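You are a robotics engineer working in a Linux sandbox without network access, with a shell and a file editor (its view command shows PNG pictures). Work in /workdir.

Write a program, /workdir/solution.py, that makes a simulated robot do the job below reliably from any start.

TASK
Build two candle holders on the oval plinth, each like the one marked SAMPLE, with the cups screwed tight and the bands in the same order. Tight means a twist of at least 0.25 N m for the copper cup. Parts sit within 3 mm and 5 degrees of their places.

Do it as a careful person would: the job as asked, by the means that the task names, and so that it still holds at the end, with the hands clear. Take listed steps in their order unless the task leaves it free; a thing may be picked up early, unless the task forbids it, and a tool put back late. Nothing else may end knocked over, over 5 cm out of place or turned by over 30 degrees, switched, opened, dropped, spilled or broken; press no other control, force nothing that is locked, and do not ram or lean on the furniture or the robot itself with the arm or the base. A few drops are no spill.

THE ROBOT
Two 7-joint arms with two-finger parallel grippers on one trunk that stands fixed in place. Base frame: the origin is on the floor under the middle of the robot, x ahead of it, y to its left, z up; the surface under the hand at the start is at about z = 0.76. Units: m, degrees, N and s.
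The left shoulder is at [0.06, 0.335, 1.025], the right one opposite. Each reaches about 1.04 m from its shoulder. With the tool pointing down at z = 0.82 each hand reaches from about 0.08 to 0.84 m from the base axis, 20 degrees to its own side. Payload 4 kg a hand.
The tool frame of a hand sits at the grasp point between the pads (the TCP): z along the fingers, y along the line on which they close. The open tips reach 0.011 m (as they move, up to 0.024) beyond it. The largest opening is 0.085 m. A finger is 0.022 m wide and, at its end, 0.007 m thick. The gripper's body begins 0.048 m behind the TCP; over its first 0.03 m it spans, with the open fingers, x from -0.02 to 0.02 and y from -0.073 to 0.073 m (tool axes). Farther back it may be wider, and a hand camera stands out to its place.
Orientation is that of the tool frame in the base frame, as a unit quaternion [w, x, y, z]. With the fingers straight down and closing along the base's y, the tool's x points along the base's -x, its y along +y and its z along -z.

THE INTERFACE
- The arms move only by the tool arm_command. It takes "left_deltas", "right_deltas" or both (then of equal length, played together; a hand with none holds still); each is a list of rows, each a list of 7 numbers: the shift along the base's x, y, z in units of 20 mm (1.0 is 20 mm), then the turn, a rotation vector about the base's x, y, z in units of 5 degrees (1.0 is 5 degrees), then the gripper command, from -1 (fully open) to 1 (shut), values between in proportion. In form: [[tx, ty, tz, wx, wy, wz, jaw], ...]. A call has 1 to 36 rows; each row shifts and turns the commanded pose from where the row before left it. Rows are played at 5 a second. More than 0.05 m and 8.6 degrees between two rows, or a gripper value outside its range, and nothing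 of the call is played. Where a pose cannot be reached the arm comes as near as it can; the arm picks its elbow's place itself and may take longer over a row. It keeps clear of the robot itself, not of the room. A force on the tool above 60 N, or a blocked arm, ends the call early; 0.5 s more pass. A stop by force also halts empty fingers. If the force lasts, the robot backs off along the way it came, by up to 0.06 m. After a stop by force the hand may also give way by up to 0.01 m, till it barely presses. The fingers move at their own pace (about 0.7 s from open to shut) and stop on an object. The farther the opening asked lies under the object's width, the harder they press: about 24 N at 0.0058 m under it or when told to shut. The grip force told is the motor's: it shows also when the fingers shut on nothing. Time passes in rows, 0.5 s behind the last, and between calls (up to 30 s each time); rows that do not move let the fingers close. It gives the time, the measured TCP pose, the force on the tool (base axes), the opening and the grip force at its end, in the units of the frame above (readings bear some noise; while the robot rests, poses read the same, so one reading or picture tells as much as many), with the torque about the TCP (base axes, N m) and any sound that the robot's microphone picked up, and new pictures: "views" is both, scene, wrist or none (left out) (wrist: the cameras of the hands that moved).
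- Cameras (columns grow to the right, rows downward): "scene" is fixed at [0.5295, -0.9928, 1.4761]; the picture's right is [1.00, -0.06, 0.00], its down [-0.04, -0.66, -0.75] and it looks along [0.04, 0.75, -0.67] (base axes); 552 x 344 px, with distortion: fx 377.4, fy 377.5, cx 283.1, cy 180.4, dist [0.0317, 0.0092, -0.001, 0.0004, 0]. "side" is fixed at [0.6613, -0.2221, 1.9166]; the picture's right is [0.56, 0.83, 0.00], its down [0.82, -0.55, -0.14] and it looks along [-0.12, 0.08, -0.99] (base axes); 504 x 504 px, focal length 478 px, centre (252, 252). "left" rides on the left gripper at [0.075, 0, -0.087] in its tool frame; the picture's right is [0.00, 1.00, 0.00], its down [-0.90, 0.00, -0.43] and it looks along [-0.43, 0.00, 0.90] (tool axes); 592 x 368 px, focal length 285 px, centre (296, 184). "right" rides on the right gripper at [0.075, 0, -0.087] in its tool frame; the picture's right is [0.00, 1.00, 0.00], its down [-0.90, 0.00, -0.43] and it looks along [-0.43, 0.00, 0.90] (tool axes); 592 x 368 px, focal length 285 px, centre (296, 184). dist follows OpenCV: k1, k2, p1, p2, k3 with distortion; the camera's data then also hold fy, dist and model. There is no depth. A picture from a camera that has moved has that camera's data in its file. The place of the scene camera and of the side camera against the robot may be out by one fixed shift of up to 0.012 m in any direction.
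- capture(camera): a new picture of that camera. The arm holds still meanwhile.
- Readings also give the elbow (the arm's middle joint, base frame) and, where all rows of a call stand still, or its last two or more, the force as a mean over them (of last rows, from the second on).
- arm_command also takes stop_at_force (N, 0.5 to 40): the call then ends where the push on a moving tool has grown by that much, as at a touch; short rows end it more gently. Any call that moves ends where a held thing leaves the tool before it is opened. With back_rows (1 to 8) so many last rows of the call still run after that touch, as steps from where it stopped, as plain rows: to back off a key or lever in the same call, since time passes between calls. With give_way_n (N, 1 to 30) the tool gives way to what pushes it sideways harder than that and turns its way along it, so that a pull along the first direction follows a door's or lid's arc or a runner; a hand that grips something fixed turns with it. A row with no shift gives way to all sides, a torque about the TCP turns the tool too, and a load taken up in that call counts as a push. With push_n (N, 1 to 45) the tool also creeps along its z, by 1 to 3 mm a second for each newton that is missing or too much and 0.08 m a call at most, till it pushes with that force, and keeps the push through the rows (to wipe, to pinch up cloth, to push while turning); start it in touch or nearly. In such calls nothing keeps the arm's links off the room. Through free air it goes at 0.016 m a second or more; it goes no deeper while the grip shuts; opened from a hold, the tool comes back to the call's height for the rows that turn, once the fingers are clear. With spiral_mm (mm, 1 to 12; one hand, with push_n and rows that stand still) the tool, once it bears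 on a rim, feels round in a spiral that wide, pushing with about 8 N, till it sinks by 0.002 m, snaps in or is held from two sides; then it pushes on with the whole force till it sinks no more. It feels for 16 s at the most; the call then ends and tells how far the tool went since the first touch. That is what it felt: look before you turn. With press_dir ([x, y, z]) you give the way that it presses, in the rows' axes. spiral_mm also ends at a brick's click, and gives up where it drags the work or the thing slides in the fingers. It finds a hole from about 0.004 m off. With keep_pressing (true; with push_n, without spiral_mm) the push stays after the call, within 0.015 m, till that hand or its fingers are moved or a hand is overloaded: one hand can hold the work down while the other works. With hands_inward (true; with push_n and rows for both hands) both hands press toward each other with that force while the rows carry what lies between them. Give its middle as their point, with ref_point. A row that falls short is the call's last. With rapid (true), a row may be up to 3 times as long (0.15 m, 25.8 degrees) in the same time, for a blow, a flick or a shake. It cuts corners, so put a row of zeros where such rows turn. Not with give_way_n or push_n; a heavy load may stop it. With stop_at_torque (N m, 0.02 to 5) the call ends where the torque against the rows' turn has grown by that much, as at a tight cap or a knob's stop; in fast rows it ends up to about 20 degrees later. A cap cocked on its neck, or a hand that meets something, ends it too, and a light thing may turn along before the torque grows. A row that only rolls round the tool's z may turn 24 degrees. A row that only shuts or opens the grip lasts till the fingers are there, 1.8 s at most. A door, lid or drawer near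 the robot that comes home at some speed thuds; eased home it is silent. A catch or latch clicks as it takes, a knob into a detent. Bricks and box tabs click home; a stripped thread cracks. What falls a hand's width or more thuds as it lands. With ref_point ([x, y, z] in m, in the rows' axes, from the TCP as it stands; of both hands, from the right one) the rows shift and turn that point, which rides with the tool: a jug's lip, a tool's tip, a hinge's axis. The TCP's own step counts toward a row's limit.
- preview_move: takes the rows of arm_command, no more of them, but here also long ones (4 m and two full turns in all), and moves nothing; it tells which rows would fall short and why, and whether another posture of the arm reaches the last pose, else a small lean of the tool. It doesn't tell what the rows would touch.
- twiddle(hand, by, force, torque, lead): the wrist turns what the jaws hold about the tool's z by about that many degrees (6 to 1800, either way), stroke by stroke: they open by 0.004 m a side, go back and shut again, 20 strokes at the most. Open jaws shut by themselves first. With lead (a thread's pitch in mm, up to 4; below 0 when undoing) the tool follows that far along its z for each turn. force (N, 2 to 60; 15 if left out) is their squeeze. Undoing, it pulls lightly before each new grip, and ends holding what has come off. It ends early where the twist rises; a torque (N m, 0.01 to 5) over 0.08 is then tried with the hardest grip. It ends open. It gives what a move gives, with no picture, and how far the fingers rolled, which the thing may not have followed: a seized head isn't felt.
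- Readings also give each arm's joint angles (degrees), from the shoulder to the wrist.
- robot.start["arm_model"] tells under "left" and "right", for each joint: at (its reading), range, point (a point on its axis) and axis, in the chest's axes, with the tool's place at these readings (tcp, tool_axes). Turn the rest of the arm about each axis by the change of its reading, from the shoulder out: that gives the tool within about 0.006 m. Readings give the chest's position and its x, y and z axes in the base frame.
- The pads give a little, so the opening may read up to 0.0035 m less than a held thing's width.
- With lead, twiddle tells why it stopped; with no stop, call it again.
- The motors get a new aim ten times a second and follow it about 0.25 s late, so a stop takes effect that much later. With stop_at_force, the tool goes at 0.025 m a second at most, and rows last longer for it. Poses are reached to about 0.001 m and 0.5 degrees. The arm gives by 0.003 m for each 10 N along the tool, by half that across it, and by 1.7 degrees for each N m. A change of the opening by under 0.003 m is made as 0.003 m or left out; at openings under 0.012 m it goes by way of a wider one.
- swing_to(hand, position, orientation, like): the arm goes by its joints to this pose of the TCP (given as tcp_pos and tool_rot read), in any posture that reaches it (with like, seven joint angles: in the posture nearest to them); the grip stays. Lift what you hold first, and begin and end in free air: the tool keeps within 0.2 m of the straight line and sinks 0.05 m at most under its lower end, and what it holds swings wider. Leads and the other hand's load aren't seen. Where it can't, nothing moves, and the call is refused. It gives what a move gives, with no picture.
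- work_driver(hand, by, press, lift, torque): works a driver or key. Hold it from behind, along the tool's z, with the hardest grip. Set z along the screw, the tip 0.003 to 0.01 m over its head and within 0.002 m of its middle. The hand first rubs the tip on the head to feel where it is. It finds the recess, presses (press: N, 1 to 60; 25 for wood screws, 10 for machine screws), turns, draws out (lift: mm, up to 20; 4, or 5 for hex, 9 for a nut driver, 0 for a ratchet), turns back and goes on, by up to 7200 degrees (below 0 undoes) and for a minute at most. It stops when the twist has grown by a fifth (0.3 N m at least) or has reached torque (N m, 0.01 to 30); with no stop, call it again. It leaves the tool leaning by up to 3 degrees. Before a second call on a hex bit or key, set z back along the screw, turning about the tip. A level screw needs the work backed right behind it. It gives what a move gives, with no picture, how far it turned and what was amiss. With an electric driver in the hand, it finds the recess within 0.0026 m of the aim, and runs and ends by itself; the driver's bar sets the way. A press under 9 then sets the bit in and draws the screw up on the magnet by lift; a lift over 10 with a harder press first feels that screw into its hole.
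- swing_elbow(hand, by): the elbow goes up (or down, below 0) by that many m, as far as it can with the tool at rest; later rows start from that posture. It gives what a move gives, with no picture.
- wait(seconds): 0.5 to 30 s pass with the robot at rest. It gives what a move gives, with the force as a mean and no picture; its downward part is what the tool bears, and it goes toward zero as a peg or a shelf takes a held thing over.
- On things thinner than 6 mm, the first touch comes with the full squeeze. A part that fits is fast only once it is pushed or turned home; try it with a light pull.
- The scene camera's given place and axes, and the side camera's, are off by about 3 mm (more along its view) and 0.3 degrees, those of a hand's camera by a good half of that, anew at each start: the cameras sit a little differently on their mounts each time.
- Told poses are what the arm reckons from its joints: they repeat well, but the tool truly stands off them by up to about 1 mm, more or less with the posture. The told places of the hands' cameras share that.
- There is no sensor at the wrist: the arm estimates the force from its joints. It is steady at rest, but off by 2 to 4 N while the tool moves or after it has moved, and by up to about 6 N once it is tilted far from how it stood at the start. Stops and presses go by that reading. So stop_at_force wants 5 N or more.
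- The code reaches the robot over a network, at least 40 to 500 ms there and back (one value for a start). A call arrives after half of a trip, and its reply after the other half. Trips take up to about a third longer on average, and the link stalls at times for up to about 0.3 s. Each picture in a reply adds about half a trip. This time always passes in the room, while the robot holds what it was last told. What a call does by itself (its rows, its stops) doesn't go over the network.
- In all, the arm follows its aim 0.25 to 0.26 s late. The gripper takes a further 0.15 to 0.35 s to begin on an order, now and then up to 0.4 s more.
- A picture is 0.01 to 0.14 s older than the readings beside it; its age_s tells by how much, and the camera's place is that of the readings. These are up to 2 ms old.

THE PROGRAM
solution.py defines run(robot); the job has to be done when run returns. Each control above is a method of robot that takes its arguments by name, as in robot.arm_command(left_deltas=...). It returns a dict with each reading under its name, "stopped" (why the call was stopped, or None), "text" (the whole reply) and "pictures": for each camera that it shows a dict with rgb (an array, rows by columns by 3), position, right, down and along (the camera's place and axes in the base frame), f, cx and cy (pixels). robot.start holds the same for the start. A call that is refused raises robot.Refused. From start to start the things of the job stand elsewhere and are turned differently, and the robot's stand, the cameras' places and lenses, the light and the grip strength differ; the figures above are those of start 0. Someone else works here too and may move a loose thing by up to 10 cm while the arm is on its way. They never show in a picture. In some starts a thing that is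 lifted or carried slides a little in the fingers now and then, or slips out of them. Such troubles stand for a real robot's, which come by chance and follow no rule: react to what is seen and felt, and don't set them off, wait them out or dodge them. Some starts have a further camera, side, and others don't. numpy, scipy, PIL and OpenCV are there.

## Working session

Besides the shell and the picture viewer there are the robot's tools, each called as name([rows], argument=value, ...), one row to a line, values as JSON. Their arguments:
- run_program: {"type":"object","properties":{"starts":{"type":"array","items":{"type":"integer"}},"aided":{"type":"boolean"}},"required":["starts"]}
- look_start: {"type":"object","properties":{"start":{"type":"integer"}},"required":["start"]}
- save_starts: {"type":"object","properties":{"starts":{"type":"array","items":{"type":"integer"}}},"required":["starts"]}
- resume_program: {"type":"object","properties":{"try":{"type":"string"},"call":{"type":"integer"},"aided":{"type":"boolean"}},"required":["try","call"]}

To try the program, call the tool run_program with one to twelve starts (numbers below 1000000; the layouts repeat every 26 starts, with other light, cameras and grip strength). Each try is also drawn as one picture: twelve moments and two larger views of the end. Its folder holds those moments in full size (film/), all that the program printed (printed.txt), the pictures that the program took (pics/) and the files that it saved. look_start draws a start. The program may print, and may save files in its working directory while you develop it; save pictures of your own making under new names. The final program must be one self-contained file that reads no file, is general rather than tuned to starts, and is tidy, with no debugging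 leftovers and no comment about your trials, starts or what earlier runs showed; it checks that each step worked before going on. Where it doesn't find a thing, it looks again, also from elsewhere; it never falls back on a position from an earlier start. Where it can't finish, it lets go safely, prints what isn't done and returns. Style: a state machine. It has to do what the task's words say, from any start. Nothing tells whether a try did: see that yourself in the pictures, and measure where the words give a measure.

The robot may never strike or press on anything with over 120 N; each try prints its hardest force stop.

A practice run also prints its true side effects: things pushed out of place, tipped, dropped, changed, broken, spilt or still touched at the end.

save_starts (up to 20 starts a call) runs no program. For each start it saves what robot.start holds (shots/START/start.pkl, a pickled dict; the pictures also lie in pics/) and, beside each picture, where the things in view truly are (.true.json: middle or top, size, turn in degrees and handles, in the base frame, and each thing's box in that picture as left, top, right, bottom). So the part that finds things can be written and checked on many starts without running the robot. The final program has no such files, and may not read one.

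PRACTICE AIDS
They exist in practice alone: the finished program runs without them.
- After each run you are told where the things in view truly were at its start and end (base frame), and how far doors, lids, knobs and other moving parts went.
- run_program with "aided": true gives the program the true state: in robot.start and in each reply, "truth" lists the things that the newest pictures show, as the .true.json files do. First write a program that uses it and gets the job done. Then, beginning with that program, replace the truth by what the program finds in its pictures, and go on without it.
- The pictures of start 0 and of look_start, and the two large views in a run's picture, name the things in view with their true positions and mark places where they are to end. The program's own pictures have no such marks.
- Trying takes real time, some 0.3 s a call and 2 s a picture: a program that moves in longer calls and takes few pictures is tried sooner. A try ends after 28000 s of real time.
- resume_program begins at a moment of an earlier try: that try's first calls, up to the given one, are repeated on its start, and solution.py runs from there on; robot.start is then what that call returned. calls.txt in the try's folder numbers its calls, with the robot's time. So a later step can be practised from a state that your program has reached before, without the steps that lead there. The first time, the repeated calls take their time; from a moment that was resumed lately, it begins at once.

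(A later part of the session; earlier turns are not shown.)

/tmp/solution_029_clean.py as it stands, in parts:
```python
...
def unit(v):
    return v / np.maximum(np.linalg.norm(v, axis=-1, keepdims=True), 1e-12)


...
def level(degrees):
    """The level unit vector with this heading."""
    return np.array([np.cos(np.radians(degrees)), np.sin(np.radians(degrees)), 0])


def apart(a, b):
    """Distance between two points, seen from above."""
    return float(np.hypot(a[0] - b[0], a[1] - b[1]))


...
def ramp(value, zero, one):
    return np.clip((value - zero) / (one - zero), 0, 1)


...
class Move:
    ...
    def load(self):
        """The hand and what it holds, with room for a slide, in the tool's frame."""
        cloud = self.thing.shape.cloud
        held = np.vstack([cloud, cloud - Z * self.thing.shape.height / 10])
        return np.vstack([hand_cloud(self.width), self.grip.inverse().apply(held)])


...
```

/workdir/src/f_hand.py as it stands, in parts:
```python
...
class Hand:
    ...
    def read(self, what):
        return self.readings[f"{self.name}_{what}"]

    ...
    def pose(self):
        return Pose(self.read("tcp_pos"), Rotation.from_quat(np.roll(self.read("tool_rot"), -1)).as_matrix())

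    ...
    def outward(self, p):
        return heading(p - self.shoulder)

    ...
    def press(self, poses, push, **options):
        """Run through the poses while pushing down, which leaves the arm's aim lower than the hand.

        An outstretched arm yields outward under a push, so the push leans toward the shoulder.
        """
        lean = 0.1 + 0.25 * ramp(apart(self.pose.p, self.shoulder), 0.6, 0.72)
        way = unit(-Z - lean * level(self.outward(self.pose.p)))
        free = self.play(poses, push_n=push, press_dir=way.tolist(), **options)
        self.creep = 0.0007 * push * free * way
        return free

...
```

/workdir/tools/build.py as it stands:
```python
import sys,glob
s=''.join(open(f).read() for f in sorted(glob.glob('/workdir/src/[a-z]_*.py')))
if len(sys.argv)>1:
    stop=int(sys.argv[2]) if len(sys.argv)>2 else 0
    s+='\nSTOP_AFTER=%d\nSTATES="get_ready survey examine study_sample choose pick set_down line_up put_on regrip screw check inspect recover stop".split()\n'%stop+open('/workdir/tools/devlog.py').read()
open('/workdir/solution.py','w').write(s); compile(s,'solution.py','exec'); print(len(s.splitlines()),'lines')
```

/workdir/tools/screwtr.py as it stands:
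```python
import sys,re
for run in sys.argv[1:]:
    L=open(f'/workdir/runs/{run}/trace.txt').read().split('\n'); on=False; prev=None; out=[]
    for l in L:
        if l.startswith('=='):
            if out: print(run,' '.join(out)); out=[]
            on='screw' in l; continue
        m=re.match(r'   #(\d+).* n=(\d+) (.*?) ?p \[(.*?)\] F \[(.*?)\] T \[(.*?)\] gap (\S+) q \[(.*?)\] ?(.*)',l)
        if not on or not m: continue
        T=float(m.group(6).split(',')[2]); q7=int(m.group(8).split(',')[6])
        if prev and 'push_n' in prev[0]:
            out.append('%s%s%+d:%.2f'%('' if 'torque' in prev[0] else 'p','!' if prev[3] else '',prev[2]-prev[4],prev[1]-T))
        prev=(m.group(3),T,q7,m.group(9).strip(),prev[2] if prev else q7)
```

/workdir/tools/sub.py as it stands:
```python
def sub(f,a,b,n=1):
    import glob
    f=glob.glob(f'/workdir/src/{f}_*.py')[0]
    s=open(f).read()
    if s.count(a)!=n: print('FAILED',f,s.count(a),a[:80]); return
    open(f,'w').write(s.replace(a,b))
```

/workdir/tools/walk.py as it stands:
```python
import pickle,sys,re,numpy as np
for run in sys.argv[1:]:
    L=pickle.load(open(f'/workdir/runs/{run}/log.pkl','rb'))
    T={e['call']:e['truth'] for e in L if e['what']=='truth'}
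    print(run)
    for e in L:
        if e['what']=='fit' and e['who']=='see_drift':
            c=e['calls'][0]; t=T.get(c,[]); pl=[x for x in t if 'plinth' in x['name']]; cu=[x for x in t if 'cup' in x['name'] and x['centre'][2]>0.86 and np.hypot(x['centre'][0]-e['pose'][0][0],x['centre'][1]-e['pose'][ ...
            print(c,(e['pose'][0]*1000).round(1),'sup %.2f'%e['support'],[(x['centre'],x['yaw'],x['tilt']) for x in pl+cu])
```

```bash
cd /workdir && python3 tools/walk.py 032_start3020 032_start71 032_start74 | cut -c1-100; python3 tools/couple.py 032; python3 tools/screwtr.py 032_start3020 032_start71 032_start74; python3 tools/drift.py 032
```

```text
032_start3020
124 [747.1  33.2 821.5] sup 0.87 [([0.692, 0.032, 0.794], -179.0, 0), ([0.748, 0.033, 0.878], -16.0,
129 [747.4  33.2 821.7] sup 0.86 [([0.692, 0.032, 0.794], -179.0, 0), ([0.748, 0.033, 0.878], -90.0,
133 [747.6  33.1 821.3] sup 0.87 [([0.692, 0.032, 0.794], -179.0, 0), ([0.748, 0.033, 0.878], -100.0
138 [747.   33.4 822.1] sup 0.78 [([0.691, 0.033, 0.794], -179.0, 0), ([0.747, 0.034, 0.878], 170.0,
143 [747.   33.2 820.6] sup 0.87 [([0.691, 0.033, 0.794], -179.0, 0), ([0.747, 0.034, 0.878], 81.0, 
148 [746.5  33.9 820. ] sup 0.88 [([0.691, 0.033, 0.794], -179.0, 0), ([0.747, 0.034, 0.877], -9.0, 
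153 [746.4  33.5 819.5] sup 0.86 [([0.691, 0.033, 0.794], -179.0, 0), ([0.747, 0.034, 0.877], -98.0,
158 [746.8  34.  820.2] sup 0.86 [([0.691, 0.033, 0.794], -179.0, 0), ([0.747, 0.034, 0.877], -172.0
162 [746.8  33.8 819.9] sup 0.85 [([0.691, 0.033, 0.794], -179.0, 0), ([0.747, 0.034, 0.877], 178.0,
167 [746.8  34.1 819.5] sup 0.88 [([0.691, 0.033, 0.794], -179.0, 0), ([0.747, 0.034, 0.877], 89.0, 
172 [746.3  34.7 819.7] sup 0.88 [([0.691, 0.033, 0.794], -178.0, 0), ([0.747, 0.035, 0.876], -1.0, 
177 [746.   35.1 819. ] sup 0.87 [([0.69, 0.034, 0.794], -178.0, 0), ([0.746, 0.036, 0.876], -90.0, 
183 [746.1  35.7 818.9] sup 0.88 [([0.69, 0.034, 0.794], -178.0, 0), ([0.746, 0.036, 0.876], -180.0,
188 [745.7  36.1 818.7] sup 0.87 [([0.69, 0.034, 0.794], -178.0, 0), ([0.746, 0.036, 0.876], 91.0, 0
193 [745.3  36.7 818.6] sup 0.87 [([0.689, 0.035, 0.794], -178.0, 0), ([0.745, 0.037, 0.875], 1.0, 0
198 [744.8  37.4 818.4] sup 0.86 [([0.689, 0.035, 0.794], -177.0, 0), ([0.745, 0.038, 0.875], -89.0,
203 [744.5  37.9 817.9] sup 0.87 [([0.689, 0.035, 0.794], -177.0, 0), ([0.745, 0.038, 0.875], -178.0
208 [744.3  38.7 817.8] sup 0.87 [([0.689, 0.036, 0.794], -177.0, 0), ([0.745, 0.039, 0.875], 92.0, 
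213 [744.2  38.7 817.7] sup 0.83 [([0.689, 0.036, 0.794], -177.0, 0), ([0.744, 0.039, 0.874], 24.0, 
217 [744.3  38.4 818.5] sup 0.87 [([0.688, 0.036, 0.794], -177.0, 0), ([0.744, 0.039, 0.874], 15.0, 
032_start71
115 [732.1  25.3 821.1] sup 0.82 [([0.728, -0.03, 0.794], -94.0, 0), ([0.732, 0.025, 0.878], 114.0, 
119 [732.1  25.3 821.4] sup 0.85 [([0.728, -0.03, 0.794], -94.0, 0), ([0.732, 0.025, 0.878], 104.0, 
124 [731.6  25.5 820.6] sup 0.87 [([0.728, -0.03, 0.794], -94.0, 0), ([0.732, 0.026, 0.878], -16.0, 
129 [731.5  25.6 820.3] sup 0.84 [([0.728, -0.03, 0.794], -94.0, 0), ([0.732, 0.026, 0.878], -136.0,
134 [731.6  25.7 820.2] sup 0.82 [([0.728, -0.03, 0.794], -94.0, 0), ([0.732, 0.026, 0.877], 145.0, 
138 [731.6  25.8 820.1] sup 0.86 [([0.728, -0.03, 0.794], -94.0, 0), ([0.732, 0.026, 0.877], 135.0, 
143 [731.3  25.9 819.6] sup 0.86 [([0.728, -0.03, 0.794], -94.0, 0), ([0.732, 0.026, 0.877], 16.0, 0
148 [731.5  26.1 819.8] sup 0.82 [([0.728, -0.03, 0.794], -93.0, 0), ([0.732, 0.026, 0.877], -49.0, 
152 [731.1  26.  819.4] sup 0.85 [([0.728, -0.03, 0.794], -93.0, 0), ([0.732, 0.026, 0.877], -60.0, 
157 [730.9  26.6 819.3] sup 0.80 [([0.728, -0.03, 0.794], -93.0, 0), ([0.731, 0.026, 0.877], -126.0,
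163 [731.1  26.3 819.3] sup 0.86 [([0.728, -0.03, 0.794], -93.0, 0), ([0.731, 0.026, 0.877], -136.0,
168 [731.   26.5 819.1] sup 0.84 [([0.728, -0.029, 0.794], -93.0, 0), ([0.731, 0.026, 0.877], 167.0,
172 [730.8  26.6 818.9] sup 0.87 [([0.728, -0.029, 0.794], -93.0, 0), ([0.731, 0.027, 0.877], 157.0,
177 [730.7  26.5 818.8] sup 0.85 [([0.728, -0.029, 0.794], -93.0, 0), ([0.731, 0.027, 0.876], 37.0, 
183 [730.5  26.7 818.5] sup 0.85 [([0.728, -0.029, 0.794], -93.0, 0), ([0.731, 0.027, 0.876], -81.0,
187 [730.5  26.6 818.3] sup 0.85 [([0.728, -0.029, 0.794], -93.0, 0), ([0.731, 0.027, 0.876], -126.0
192 [730.3  26.5 818.3] sup 0.85 [([0.728, -0.029, 0.794], -93.0, 0), ([0.731, 0.027, 0.876], -136.0
196 [730.2  26.6 818.4] sup 0.85 [([0.728, -0.029, 0.794], -93.0, 0), ([0.73, 0.027, 0.876], -157.0,
200 [730.2  26.7 818.2] sup 0.85 [([0.728, -0.029, 0.794], -93.0, 0), ([0.73, 0.027, 0.876], -167.0,
205 [729.9  26.8 817.7] sup 0.85 [([0.728, -0.029, 0.794], -92.0, 0), ([0.73, 0.027, 0.875], 73.0, 0
210 [729.   27.3 817.2] sup 0.84 [([0.727, -0.029, 0.794], -92.0, 0), ([0.73, 0.027, 0.875], 24.0, 0
216 [729.1  27.1 817.6] sup 0.84 [([0.727, -0.029, 0.794], -92.0, 0), ([0.73, 0.027, 0.875], 14.0, 0
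220 [729.   27.5 817.5] sup 0.85 [([0.728, -0.028, 0.794], -92.0, 0), ([0.729, 0.028, 0.875], -105.0
225 [728.7  27.6 816.9] sup 0.85 [([0.728, -0.028, 0.794], -92.0, 0), ([0.729, 0.028, 0.874], 134.0,
230 [727.5  27.2 817. ] sup 0.86 [([0.725, -0.029, 0.794], -92.0, 0), ([0.728, 0.027, 0.874], 114.0,
235 [725.6  26.  816.9] sup 0.85 [([0.719, -0.029, 0.794], -97.0, 0), ([0.726, 0.026, 0.874], 106.0,
032_start74
137 [688.9 -40.7 821.9] sup 0.84 [([0.689, -0.096, 0.794], -89.0, 0)]
142 [688.9 -40.6 821.5] sup 0.84 [([0.689, -0.096, 0.794], -89.0, 0)]
147 [688.9 -40.3 821.2] sup 0.83 [([0.689, -0.096, 0.794], -89.0, 0)]
152 [688.9 -40.5 820.9] sup 0.84 [([0.689, -0.096, 0.794], -89.0, 0)]
157 [688.8 -40.8 820.3] sup 0.83 [([0.689, -0.096, 0.794], -89.0, 0)]
162 [688.5 -40.3 820.6] sup 0.84 [([0.689, -0.096, 0.794], -89.0, 0)]
166 [688.8 -40.5 820.1] sup 0.84 [([0.689, -0.096, 0.794], -89.0, 0)]
171 [688.9 -40.6 820.2] sup 0.84 [([0.689, -0.096, 0.794], -89.0, 0)]
176 [688.9 -40.4 819.5] sup 0.84 [([0.689, -0.096, 0.794], -89.0, 0)]
181 [688.7 -40.6 819.3] sup 0.84 [([0.689, -0.096, 0.794], -89.0, 0)]
186 [688.8 -40.3 818.7] sup 0.85 [([0.689, -0.096, 0.794], -89.0, 0)]
191 [688.6 -40.5 818.6] sup 0.82 [([0.689, -0.096, 0.794], -89.0, 0)]
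196 [688.6 -40.5 818.2] sup 0.84 [([0.689, -0.096, 0.794], -89.0, 0)]
201 [688.6 -40.4 817.9] sup 0.85 [([0.689, -0.096, 0.794], -89.0, 0)]
205 [688.5 -40.6 817.9] sup 0.84 [([0.689, -0.096, 0.794], -89.0, 0)]
tilt r elbow q3 d_out d_side dz F_out F_side Fz side
3 [15.    0.69 54.67 -9.67 -0.83  0.28 -0.07  1.09 -0.05 10.63 -1.  ] sd [0.67 0.9 ]
14 [ 25.     0.74  59.14 -18.86  -0.43   0.6   -0.24   2.94  -0.93   9.58   1.  ] sd [0.67 0.61]
032_start3020 +0:-0.03 !+84:-0.05 p+12:0.11 +103:0.04 +103:0.06 +103:0.04 +103:0.03 !+82:0.05 p+12:0.02 +103:0.04 +102:0.03 +102:0.02 +102:-0.03 +102:0.02 +102:0.04 +102:0.07 +103:0.02 +103:0.06 !+77:-0.09 p+11:0.35 p+8:0.55
032_start71 !+0:-0.03 p+12:0.02 +132:0.08 +132:0.04 !+84:0.06 p+12:0.06 +132:0.02 !+68:-0.02 p+12:-0.06 !+68:-0.04 p+11:-0.01 !+58:0.08 p+13:0.04 +132:0.06 +131:0.06 !+44:0.02 p+11:-0.01 !+18:0.02 p+9:0.05 +132:0.09 !+49:0.05 p+12:0.03 +131:0.03 +131:0.14 !+17:-0.23 p+9:0.42 p+9:0.68
032_start74 +0:0.03 -123:0.04 -123:-0.01 -123:0.04 -124:0.05 !-76:-0.01 p-10:0.13 -123:0.04 -123:0.02 -123:0.03 -123:0.05 -123:0.02 -124:0.00 !-113:-0.17 p-9:0.37 p-9:0.43
032_start3020 l rod [0.747 0.033] tilt 25 ['45.0', '-45.0'] strokes 21 shift [-0.6  6. ] swivel 3 plinth dir 1
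s/032_start71 l rod [0.734 0.025] tilt 25 ['60.0', '-60.0'] strokes 27 shift [-8.3  0.1] swivel -6 plinth dir 84
s/032_start74 r rod [ 0.694 -0.04 ] tilt 15 ['60.0', '-60.0'] strokes 16 shift [-4.3 -3.1] swivel 4 plinth dir 86
```

```bash
cd /workdir && python3 - <<'E'
exec(open('/workdir/tools/sub.py').read())
sub('f','''        An outstretched arm yields outward under a push, so the push leans toward the shoulder.
        """
        lean = 0.1 + 0.25 * ramp(apart(self.pose.p, self.shoulder), 0.6, 0.72)
        way = unit(-Z - lean * level(self.outward(self.pose.p)))
''','''        The arm yields outward under a push, so the push leans a little toward the shoulder.
        """
        way = unit(-Z - 0.18 * level(self.outward(self.pose.p)))
''')
E
python3 tools/build.py dev 5
```

```text
1892 lines
```

run_program(starts=[3020,3046,71,64,57], aided=true)

```text
start 3020: the program ran to its end; ended at 723 s after 246 calls; force stops 0; side effects: none; picture: runs/033_start3020/film.png
truly, at the start (base frame, m): oval plinth middle [0.691, 0.033, 0.794], turned -179.0 degrees; domed foot middle [0.667, 0.33, 0.77], turned -10.0 degrees; crystal bead middle [0.55, 0.024, 0.771], turned -41.0 degrees; silver rhinestone band middle [0.735, 0.479, 0.769], turned -157.0 degrees; black rhinestone band middle [0.679, 0.152, 0.769], turned 75.0 degrees; pink rhinestone band middle [0.609, 0.443, 0.769], turned 69.0 degrees; silver rhinestone band middle [0.586, 0.324, 0.769], turned 176.0 degrees; pink flameless candle middle [0.584, 0.153, 0.788], turned -162.0 degrees; domed foot middle [0.768, -0.071, 0.77], turned 173.0 degrees; crystal bead middle [0.672, -0.313, 0.771], turned 56.0 degrees; silver rhinestone band middle [0.524, -0.149, 0.769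], turned -91.0 degrees; black rhinestone band middle [0.664, -0.091, 0.769], turned 28.0 degrees; pink rhinestone band middle [0.516, -0.063, 0.769], turned -157.0 degrees; silver rhinestone band middle [0.581, -0.262, 0.769], turned -81.0 degrees; pink flameless candle middle [0.63, -0.186, 0.788], turned 175.0 degrees; copper cup middle [0.786, 0.306, 0.787], turned -134.0 degrees
truly, at the end (base frame, m): oval plinth middle [0.691, 0.035, 0.794], turned -180.0 degrees; domed foot middle [0.746, 0.035, 0.786], turned -80.0 degrees; crystal bead middle [0.747, 0.036, 0.807], turned -77.0 degrees; silver rhinestone band middle [0.735, 0.479, 0.769], turned -157.0 degrees; black rhinestone band middle [0.679, 0.152, 0.769], turned 75.0 degrees; pink rhinestone band middle [0.609, 0.443, 0.769], turned 69.0 degrees; silver rhinestone band middle [0.586, 0.324, 0.769], turned 176.0 degrees; pink flameless candle middle [0.584, 0.153, 0.788], turned -162.0 degrees; domed foot middle [0.636, 0.035, 0.786], turned 144.0 degrees; crystal bead middle [0.636, 0.034, 0.807], turned 110.0 degrees; silver rhinestone band middle [0.524, -0.149, 0.769], turned -91.0 degrees; black rhinestone band middle [0.664, -0.091, 0.769], turned 28.0 degrees; pink rhinestone band middle [0.516, -0.063, 0.769], turned -157.0 degrees; silver rhinestone band middle [0.581, -0.262, 0.769], turned -81.0 degrees; pink flameless candle middle [0.63, -0.186, 0.788], turned 175.0 degrees; copper cup middle [0.747, 0.035, 0.874], turned 84.0 degrees
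The sample's bands, from below: silver, black, pink, silver
The cup is tight after 1476 degrees, with a twist of 0.64 N m.
left: ['silver band'] 11 troubles 0

start 3046: the program ran to its end; ended at 565 s after 200 calls; force stops 0; side effects: none; picture: runs/033_start3046/film.png
truly, at the start (base frame, m): oval plinth middle [0.691, 0.033, 0.794], turned -179.0 degrees; domed foot middle [0.667, 0.33, 0.77], turned -10.0 degrees; crystal bead middle [0.55, 0.024, 0.771], turned -41.0 degrees; silver rhinestone band middle [0.735, 0.479, 0.769], turned -157.0 degrees; black rhinestone band middle [0.679, 0.152, 0.769], turned 75.0 degrees; pink rhinestone band middle [0.609, 0.443, 0.769], turned 69.0 degrees; silver rhinestone band middle [0.586, 0.324, 0.769], turned 176.0 degrees; pink flameless candle middle [0.584, 0.153, 0.788], turned -162.0 degrees; domed foot middle [0.768, -0.071, 0.77], turned 173.0 degrees; crystal bead middle [0.672, -0.313, 0.771], turned 56.0 degrees; silver rhinestone band middle [0.524, -0.149, 0.769], turned -91.0 degrees; black rhinestone band middle [0.664, -0.091, 0.769], turned 28.0 degrees; pink rhinestone band middle [0.516, -0.063, 0.769], turned -157.0 degrees; silver rhinestone band middle [0.581, -0.262, 0.769], turned -81.0 degrees; pink flameless candle middle [0.63, -0.186, 0.788], turned 175.0 degrees; copper cup middle [0.786, 0.306, 0.787], turned -134.0 degrees
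truly, at the end (base frame, m): oval plinth middle [0.69, 0.033, 0.794], turned -179.0 degrees; domed foot middle [0.745, 0.035, 0.786], turned -79.0 degrees; crystal bead middle [0.746, 0.035, 0.807], turned -75.0 degrees; silver rhinestone band middle [0.735, 0.479, 0.769], turned -157.0 degrees; black rhinestone band middle [0.679, 0.152, 0.769], turned 75.0 degrees; pink rhinestone band middle [0.609, 0.443, 0.769], turned 69.0 degrees; silver rhinestone band middle [0.586, 0.324, 0.769], turned 176.0 degrees; pink flameless candle middle [0.584, 0.153, 0.788], turned -162.0 degrees; domed foot middle [0.634, 0.031, 0.786], turned 147.0 degrees; crystal bead middle [0.634, 0.032, 0.807], turned 112.0 degrees; silver rhinestone band middle [0.524, -0.149, 0.769], turned -91.0 degrees; black rhinestone band middle [0.664, -0.091, 0.769], turned 28.0 degrees; pink rhinestone band middle [0.516, -0.063, 0.769], turned -157.0 degrees; silver rhinestone band middle [0.581, -0.262, 0.769], turned -81.0 degrees; pink flameless candle middle [0.63, -0.186, 0.788], turned 175.0 degrees; copper cup middle [0.746, 0.034, 0.874], turned 175.0 degrees
The sample's bands, from below: silver, black, pink, silver
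The cup is tight after 1475 degrees, with a twist of 0.70 N m.
left: ['silver band'] 11 troubles 0

start 71: the program ran to its end; ended at 632 s after 247 calls; force stops 0; side effects: none; picture: runs/033_start71/film.png
truly, at the start (base frame, m): oval plinth middle [0.729, -0.03, 0.794], turned -94.0 degrees; domed foot middle [0.642, 0.174, 0.77], turned 142.0 degrees; crystal bead middle [0.609, -0.038, 0.771], turned 0.0 degrees; silver rhinestone band middle [0.541, 0.224, 0.769], turned 59.0 degrees; black rhinestone band middle [0.752, 0.12, 0.769], turned -90.0 degrees; pink rhinestone band middle [0.747, 0.23, 0.769], turned -145.0 degrees; silver rhinestone band middle [0.686, 0.344, 0.769], turned -155.0 degrees; pink flameless candle middle [0.585, 0.033, 0.788], turned -80.0 degrees; domed foot middle [0.66, -0.421, 0.77], turned -143.0 degrees; crystal bead middle [0.544, -0.341, 0.771], turned 45.0 degrees; silver rhinestone band middle [0.638, -0.292, 0.769], turned -166.0 degrees; black rhinestone band middle [0.567, -0.202, 0.769], turned -85.0 degrees; pink rhinestone band middle [0.728, -0.184, 0.769], turned -105.0 degrees; silver rhinestone band middle [0.754, -0.425, 0.769], turned -14.0 degrees; pink flameless candle middle [0.639, -0.191, 0.788], turned -102.0 degrees; copper cup middle [0.582, 0.362, 0.787], turned 81.0 degrees
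truly, at the end (base frame, m): oval plinth middle [0.729, -0.029, 0.794], turned -94.0 degrees; domed foot middle [0.733, 0.026, 0.786], turned 176.0 degrees; silver rhinestone band middle [0.541, 0.224, 0.769], turned 59.0 degrees; black rhinestone band middle [0.752, 0.12, 0.769], turned -90.0 degrees; pink rhinestone band middle [0.747, 0.23, 0.769], turned -145.0 degrees; silver rhinestone band middle [0.686, 0.344, 0.769], turned -155.0 degrees; pink flameless candle middle [0.585, 0.033, 0.788], turned -80.0 degrees; domed foot middle [0.725, -0.084, 0.786], turned -80.0 degrees; crystal bead middle [0.725, -0.084, 0.807], turned -86.0 degrees; silver rhinestone band middle [0.638, -0.292, 0.769], turned -166.0 degrees; black rhinestone band middle [0.567, -0.202, 0.769], turned -85.0 degrees; pink rhinestone band middle [0.728, -0.184, 0.769], turned -105.0 degrees; silver rhinestone band middle [0.754, -0.425, 0.769], turned -14.0 degrees; pink flameless candle middle [0.639, -0.191, 0.788], turned -102.0 degrees; copper cup middle [0.733, 0.026, 0.874], turned 105.0 degrees; copper cup middle [0.763, -0.274, 0.816], turned -99.0 degrees
The sample's bands, from below: silver, black, pink, silver
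The cup has slid in the fingers; it is put down and taken anew.
The cup is tight after 1480 degrees, with a twist of 0.66 N m.
left: ['silver band'] 11 troubles 0

start 64: the program ran to its end; ended at 550 s after 205 calls; force stops 0; side effects: none; picture: runs/033_start64/film.png
truly, at the start (base frame, m): oval plinth middle [0.661, -0.045, 0.794], turned 81.0 degrees; domed foot middle [0.611, 0.252, 0.77], turned -74.0 degrees; crystal bead middle [0.532, 0.176, 0.771], turned -90.0 degrees; silver rhinestone band middle [0.525, 0.34, 0.769], turned -1.0 degrees; black rhinestone band middle [0.701, 0.238, 0.769], turned 168.0 degrees; pink rhinestone band middle [0.511, 0.25, 0.769], turned -92.0 degrees; silver rhinestone band middle [0.53, 0.422, 0.769], turned 13.0 degrees; pink flameless candle middle [0.639, 0.117, 0.788], turned -124.0 degrees; domed foot middle [0.487, -0.253, 0.77], turned 174.0 degrees; crystal bead middle [0.527, -0.059, 0.771], turned 39.0 degrees; silver rhinestone band middle [0.537, -0.379, 0.769], turned 59.0 degrees; black rhinestone band middle [0.533, -0.147, 0.769], turned 51.0 degrees; pink rhinestone band middle [0.51, 0.065, 0.769], turned -167.0 degrees; silver rhinestone band middle [0.676, -0.359, 0.769], turned 135.0 degrees; pink flameless candle middle [0.614, -0.243, 0.788], turned -29.0 degrees; copper cup middle [0.714, 0.357, 0.787], turned 9.0 degrees
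truly, at the end (base frame, m): oval plinth middle [0.661, -0.045, 0.794], turned 81.0 degrees; domed foot middle [0.67, 0.01, 0.786], turned -144.0 degrees; crystal bead middle [0.669, 0.01, 0.807], turned -119.0 degrees; silver rhinestone band middle [0.525, 0.34, 0.769], turned -1.0 degrees; black rhinestone band middle [0.701, 0.238, 0.769], turned 168.0 degrees; pink rhinestone band middle [0.511, 0.25, 0.769], turned -92.0 degrees; silver rhinestone band middle [0.53, 0.422, 0.769], turned 13.0 degrees; pink flameless candle middle [0.639, 0.117, 0.788], turned -124.0 degrees; domed foot middle [0.652, -0.1, 0.786], turned -166.0 degrees; crystal bead middle [0.652, -0.099, 0.807], turned 28.0 degrees; silver rhinestone band middle [0.537, -0.379, 0.769], turned 59.0 degrees; black rhinestone band middle [0.533, -0.147, 0.769], turned 51.0 degrees; pink rhinestone band middle [0.51, 0.065, 0.769], turned -167.0 degrees; silver rhinestone band middle [0.676, -0.359, 0.769], turned 135.0 degrees; pink flameless candle middle [0.614, -0.243, 0.788], turned -29.0 degrees; copper cup middle [0.714, 0.357, 0.787], turned 9.0 degrees
The sample's bands, from below: silver, black, pink, silver
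line_up: the left arm was stopped: stopped in row 8 (left hand): the held thing left the tool; the commanded pose is now the measured one
A foot is found at [0.615 0.215 0.77 ], tilted by 0 degrees.
The cup is tight after 1473 degrees, with a twist of 0.64 N m.
left: ['silver band'] 11 troubles 0

start 57: the program ran to its end; ended at 556 s after 169 calls; force stops 0; side effects: none; picture: runs/033_start57/film.png
truly, at the start (base frame, m): oval plinth middle [0.553, -0.099, 0.794], turned 68.0 degrees; domed foot middle [0.685, 0.368, 0.77], turned -87.0 degrees; crystal bead middle [0.546, 0.07, 0.771], turned -102.0 degrees; silver rhinestone band middle [0.544, 0.372, 0.769], turned -86.0 degrees; black rhinestone band middle [0.709, 0.103, 0.769], turned -12.0 degrees; pink rhinestone band middle [0.625, 0.171, 0.769], turned -2.0 degrees; silver rhinestone band middle [0.595, 0.285, 0.769], turned -95.0 degrees; pink flameless candle middle [0.542, 0.198, 0.788], turned 22.0 degrees; domed foot middle [0.58, -0.378, 0.77], turned -1.0 degrees; crystal bead middle [0.692, -0.265, 0.771], turned -74.0 degrees; silver rhinestone band middle [0.612, -0.504, 0.769], turned -168.0 degrees; black rhinestone band middle [0.508, -0.262, 0.769], turned -83.0 degrees; pink rhinestone band middle [0.682, -0.15, 0.769], turned -95.0 degrees; silver rhinestone band middle [0.496, -0.401, 0.769], turned -153.0 degrees; pink flameless candle middle [0.608, -0.262, 0.788], turned 35.0 degrees; copper cup middle [0.726, 0.209, 0.787], turned -156.0 degrees
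truly, at the end (base frame, m): oval plinth middle [0.554, -0.1, 0.794], turned 67.0 degrees; domed foot middle [0.577, -0.049, 0.786], turned -120.0 degrees; crystal bead middle [0.576, -0.049, 0.807], turned -110.0 degrees; silver rhinestone band middle [0.544, 0.372, 0.769], turned -86.0 degrees; black rhinestone band middle [0.709, 0.103, 0.769], turned -12.0 degrees; pink rhinestone band middle [0.625, 0.171, 0.769], turned -2.0 degrees; silver rhinestone band middle [0.595, 0.285, 0.769], turned -95.0 degrees; pink flameless candle middle [0.542, 0.198, 0.788], turned 22.0 degrees; domed foot middle [0.532, -0.151, 0.786], turned 21.0 degrees; crystal bead middle [0.532, -0.15, 0.807], turned -17.0 degrees; silver rhinestone band middle [0.612, -0.504, 0.769], turned -168.0 degrees; black rhinestone band middle [0.508, -0.262, 0.769], turned -83.0 degrees; pink rhinestone band middle [0.682, -0.15, 0.769], turned -95.0 degrees; silver rhinestone band middle [0.496, -0.401, 0.769], turned -153.0 degrees; pink flameless candle middle [0.608, -0.262, 0.788], turned 35.0 degrees; copper cup middle [0.576, -0.048, 0.874], turned 33.0 degrees
The sample's bands, from below: silver, black, pink, silver
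The cup is tight after 1502 degrees, with a twist of 0.37 N m.
left: ['silver band'] 11 troubles 0
```

```bash
cd /workdir && cat > tools/trueturn.py <<'E'
import pickle,sys,glob,numpy as np
for d in sorted(sum((glob.glob(f'/workdir/runs/{p}*') for p in sys.argv[1:]),[])):
    L=pickle.load(open(d+'/log.pkl','rb'))
    T={e['call']:e['truth'] for e in L if e['what']=='truth'}
    S={e['call']:e['state'] for e in L if e['what']=='view'}
    seq=[]
    for c in sorted(T):
        pl=[x for x in T[c] if 'plinth' in x['name']]; cu=[x for x in T[c] if 'cup' in x['name'] and 0.87<x['centre'][2]<0.881]
        if pl and cu and S.get(c) in('put_on','screw','check'): seq.append((S[c],cu[-1]['yaw']-pl[0]['yaw']))
    if not seq or seq[0][0]!='put_on': print(d[-13:],'no cup in truth'); continue
    steps=[(a[1]-b[1]+20)%360-20 for a,b in zip(seq,seq[1:])]
    print(d[-13:],'true',sum(steps),np.cumsum(steps)[-7:],[l.strip()[16:] for l in open(d+'/printed.txt') if 'tight' in l])
E
python3 tools/trueturn.py 031 032 033; python3 tools/screwtr.py 033_start57 033_start64 033_start3020; python3 tools/couple.py 033
```

```text
031_start3020 true 1464.0 [1149. 1236. 1324. 1413. 1453. 1460. 1464.] [' after 1492 degrees, with a twist of 0.55 N m.']
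s/031_start64 no cup in truth
s/031_start71 true 1468.0 [ 975. 1094. 1214. 1334. 1453. 1462. 1468.] [' after 1473 degrees, with a twist of 0.70 N m.']
032_start3020 true 1464.0 [1108. 1199. 1288. 1378. 1446. 1455. 1464.] [' after 1464 degrees, with a twist of 0.55 N m.']
s/032_start71 true 1468.0 [1191. 1201. 1320. 1441. 1461. 1464. 1468.] [' after 1475 degrees, with a twist of 0.68 N m.']
s/032_start74 no cup in truth
033_start3020 true 1470.0 [1227. 1316. 1406. 1445. 1455. 1463. 1470.] [' after 1476 degrees, with a twist of 0.64 N m.']
033_start3046 true 1472.0 [1032. 1122. 1212. 1302. 1393. 1471. 1472.] [' after 1475 degrees, with a twist of 0.70 N m.']
s/033_start57 true 1462.0 [1015. 1299. 1460. 1461. 1461. 1462. 1462.] [' after 1502 degrees, with a twist of 0.37 N m.']
s/033_start64 no cup in truth
s/033_start71 true 1467.0 [1388. 1421. 1431. 1448. 1457. 1462. 1467.] [' after 1480 degrees, with a twist of 0.66 N m.']
033_start57 +0:0.02 +264:0.03 +263:0.04 +263:0.02 +263:-0.01 !+147:-0.30 p+9:0.27 p+9:0.37 p+8:0.13 p+8:0.35
033_start64 +0:0.01 -123:0.05 -123:0.04 -124:0.05 -123:0.02 !-82:-0.04 p-11:0.03 -123:0.02 -124:0.05 -123:0.05 !-77:-0.03 p-11:0.04 -124:0.02 -124:0.05 -123:0.05 !-24:-0.20 p-9:0.45 p-9:0.64
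033_start3020 +0:0.03 +104:0.04 +104:0.06 +104:0.05 +103:-0.01 +103:0.01 +103:0.02 !+40:-0.02 p+12:0.02 !+51:0.00 p+13:0.03 +104:0.00 +103:0.02 +102:0.03 +103:0.02 +103:0.06 +103:0.00 +103:0.00 +102:0.02 !+41:-0.09 p+11:0.25 p+11:0.44 p+11:0.64
tilt r elbow q3 d_out d_side dz F_out F_side Fz side
4 [  0.     0.64  48.5  -20.5    0.15  -0.08  -2.57  -0.29   0.78   8.93   1.  ] sd [0.23 0.23]
4 [15.    0.7  56.   -1.25 -0.14 -0.46 -0.23 -0.81 -0.29 10.93 -1.  ] sd [0.13 0.14]
15 [ 25.     0.74  60.6  -10.6   -0.22   0.74  -0.36  -1.54   0.39  11.05   1.  ] sd [0.26 0.22]
```

```bash
cd /workdir && python3 tools/build.py && cp -r src /tmp/src_034 && cp solution.py /tmp/solution_034_clean.py && awk 'length>120' solution.py | wc -l && diff /tmp/solution_029_clean.py solution.py; python3 -m pyflakes solution.py 2>&1 | head -5; python3 -c "print([(n,n%26) for n in (4008,4023,4001,4002,4011,4014,4016,4019,4021,4022,4025,4029)])"
```

```text
1826 lines
0
778c778
<         self.creep = 0.0
---
>         self.creep = np.zeros(3)
844c844
<         rows, last = [], self.pose.shifted(-self.creep * Z)
---
>         rows, last = [], self.pose.shifted(self.creep)
869c869
<         self.creep *= not poses
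---
>         self.creep = self.creep * (not poses)
919,921c919,925
<         """Run through the poses while pushing down, which leaves the arm's aim lower than the hand."""
<         free = self.play(poses, push_n=push, press_dir=[0, 0, -1], **options)
<         self.creep = 0.0007 * push * free
---
>         """Run through the poses while pushing down, which leaves the arm's aim lower than the hand.
> 
>         The arm yields outward under a push, so the push leans a little toward the shoulder.
>         """
>         way = unit(-Z - 0.18 * level(self.outward(self.pose.p)))
>         free = self.play(poses, push_n=push, press_dir=way.tolist(), **options)
>         self.creep = 0.0007 * push * free * way
1704a1709,1731
>     def see_drift(self, place):
>         """How far the last picture shows the cup, between the open fingers, to stand beside this place."""
>         shape, views = SHAPES["cup"], [self.move.hand.view()]
>         pose = search(shape, views, [Pose(place)], lattice(0.006, 13, 2))
>         pose, support = fit(shape, views, pose, (2, 2, 1, 0, 0, 0))
>         return (pose.p - place) * [1, 1, 0] * (support > 0.5)
> 
>     def reach_back(self, cup, at, goal):
>         """Turn the open hand about the cup's pose from one angle to the other, and grip the cup where it is seen.
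> 
>         Returns the cup's new pose.
>         """
>         hand = self.move.hand
>         angles = np.linspace(at, goal, int(abs(goal - at) / 8) + 2)[1:]
>         poses = [(cup * self.move.grip).turned(turn(Z, a), cup.p) for a in angles]
>         hand.go(poses, look=True)
>         drift = self.see_drift(cup.p)
>         self.plinth.pose = self.plinth.pose.shifted(drift)
>         if np.linalg.norm(hand.pose.p - poses[-1].p - drift) > 0.001:
>             hand.go([poses[-1].shifted(drift)])
>         self.grip()
>         return cup.shifted(drift)
> 
1707,1710c1734,1735
<         move, hand = self.move, self.move.hand
<         home = hand.pose
<         axis = (home * move.grip.inverse()).p
<         first, last = move.sweep
---
>         cup = self.move.hand.pose * self.move.grip.inverse()
>         height, (first, last) = cup.p[2], self.move.sweep
1714c1739
<                 made, torque, free = self.twist(axis, 10, 2)
---
>                 made, torque, free = self.twist(cup.p, 10, 2)
1717c1742
<                 made, torque, free = self.twist(axis, at - last, 8, stop_at_torque=0.3)
---
>                 made, torque, free = self.twist(cup.p, at - last, 8, stop_at_torque=0.3)
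1726,1732c1751,1752
<             sunk = home.shifted(-Z * min(turned / 360, 4) * 0.001)
<             poses = [sunk.turned(turn(Z, a), axis) for a in np.linspace(at, goal, int(abs(goal - at) / 8) + 2)[1:]]
<             hand.go(poses)
<             if np.linalg.norm(hand.pose.p - poses[-1].p) > 0.001:
<                 hand.go(poses[-1:])
<             at = goal
<             self.grip()
---
>             cup.p[2] = height - min(turned / 360, 4) * 0.001
>             cup, at = self.reach_back(cup, at, goal), goal
python3.13: No module named pyflakes
[(4008, 4), (4023, 19), (4001, 23), (4002, 24), (4011, 7), (4014, 10), (4016, 12), (4019, 15), (4021, 17), (4022, 18), (4025, 21), (4029, 25)]
```

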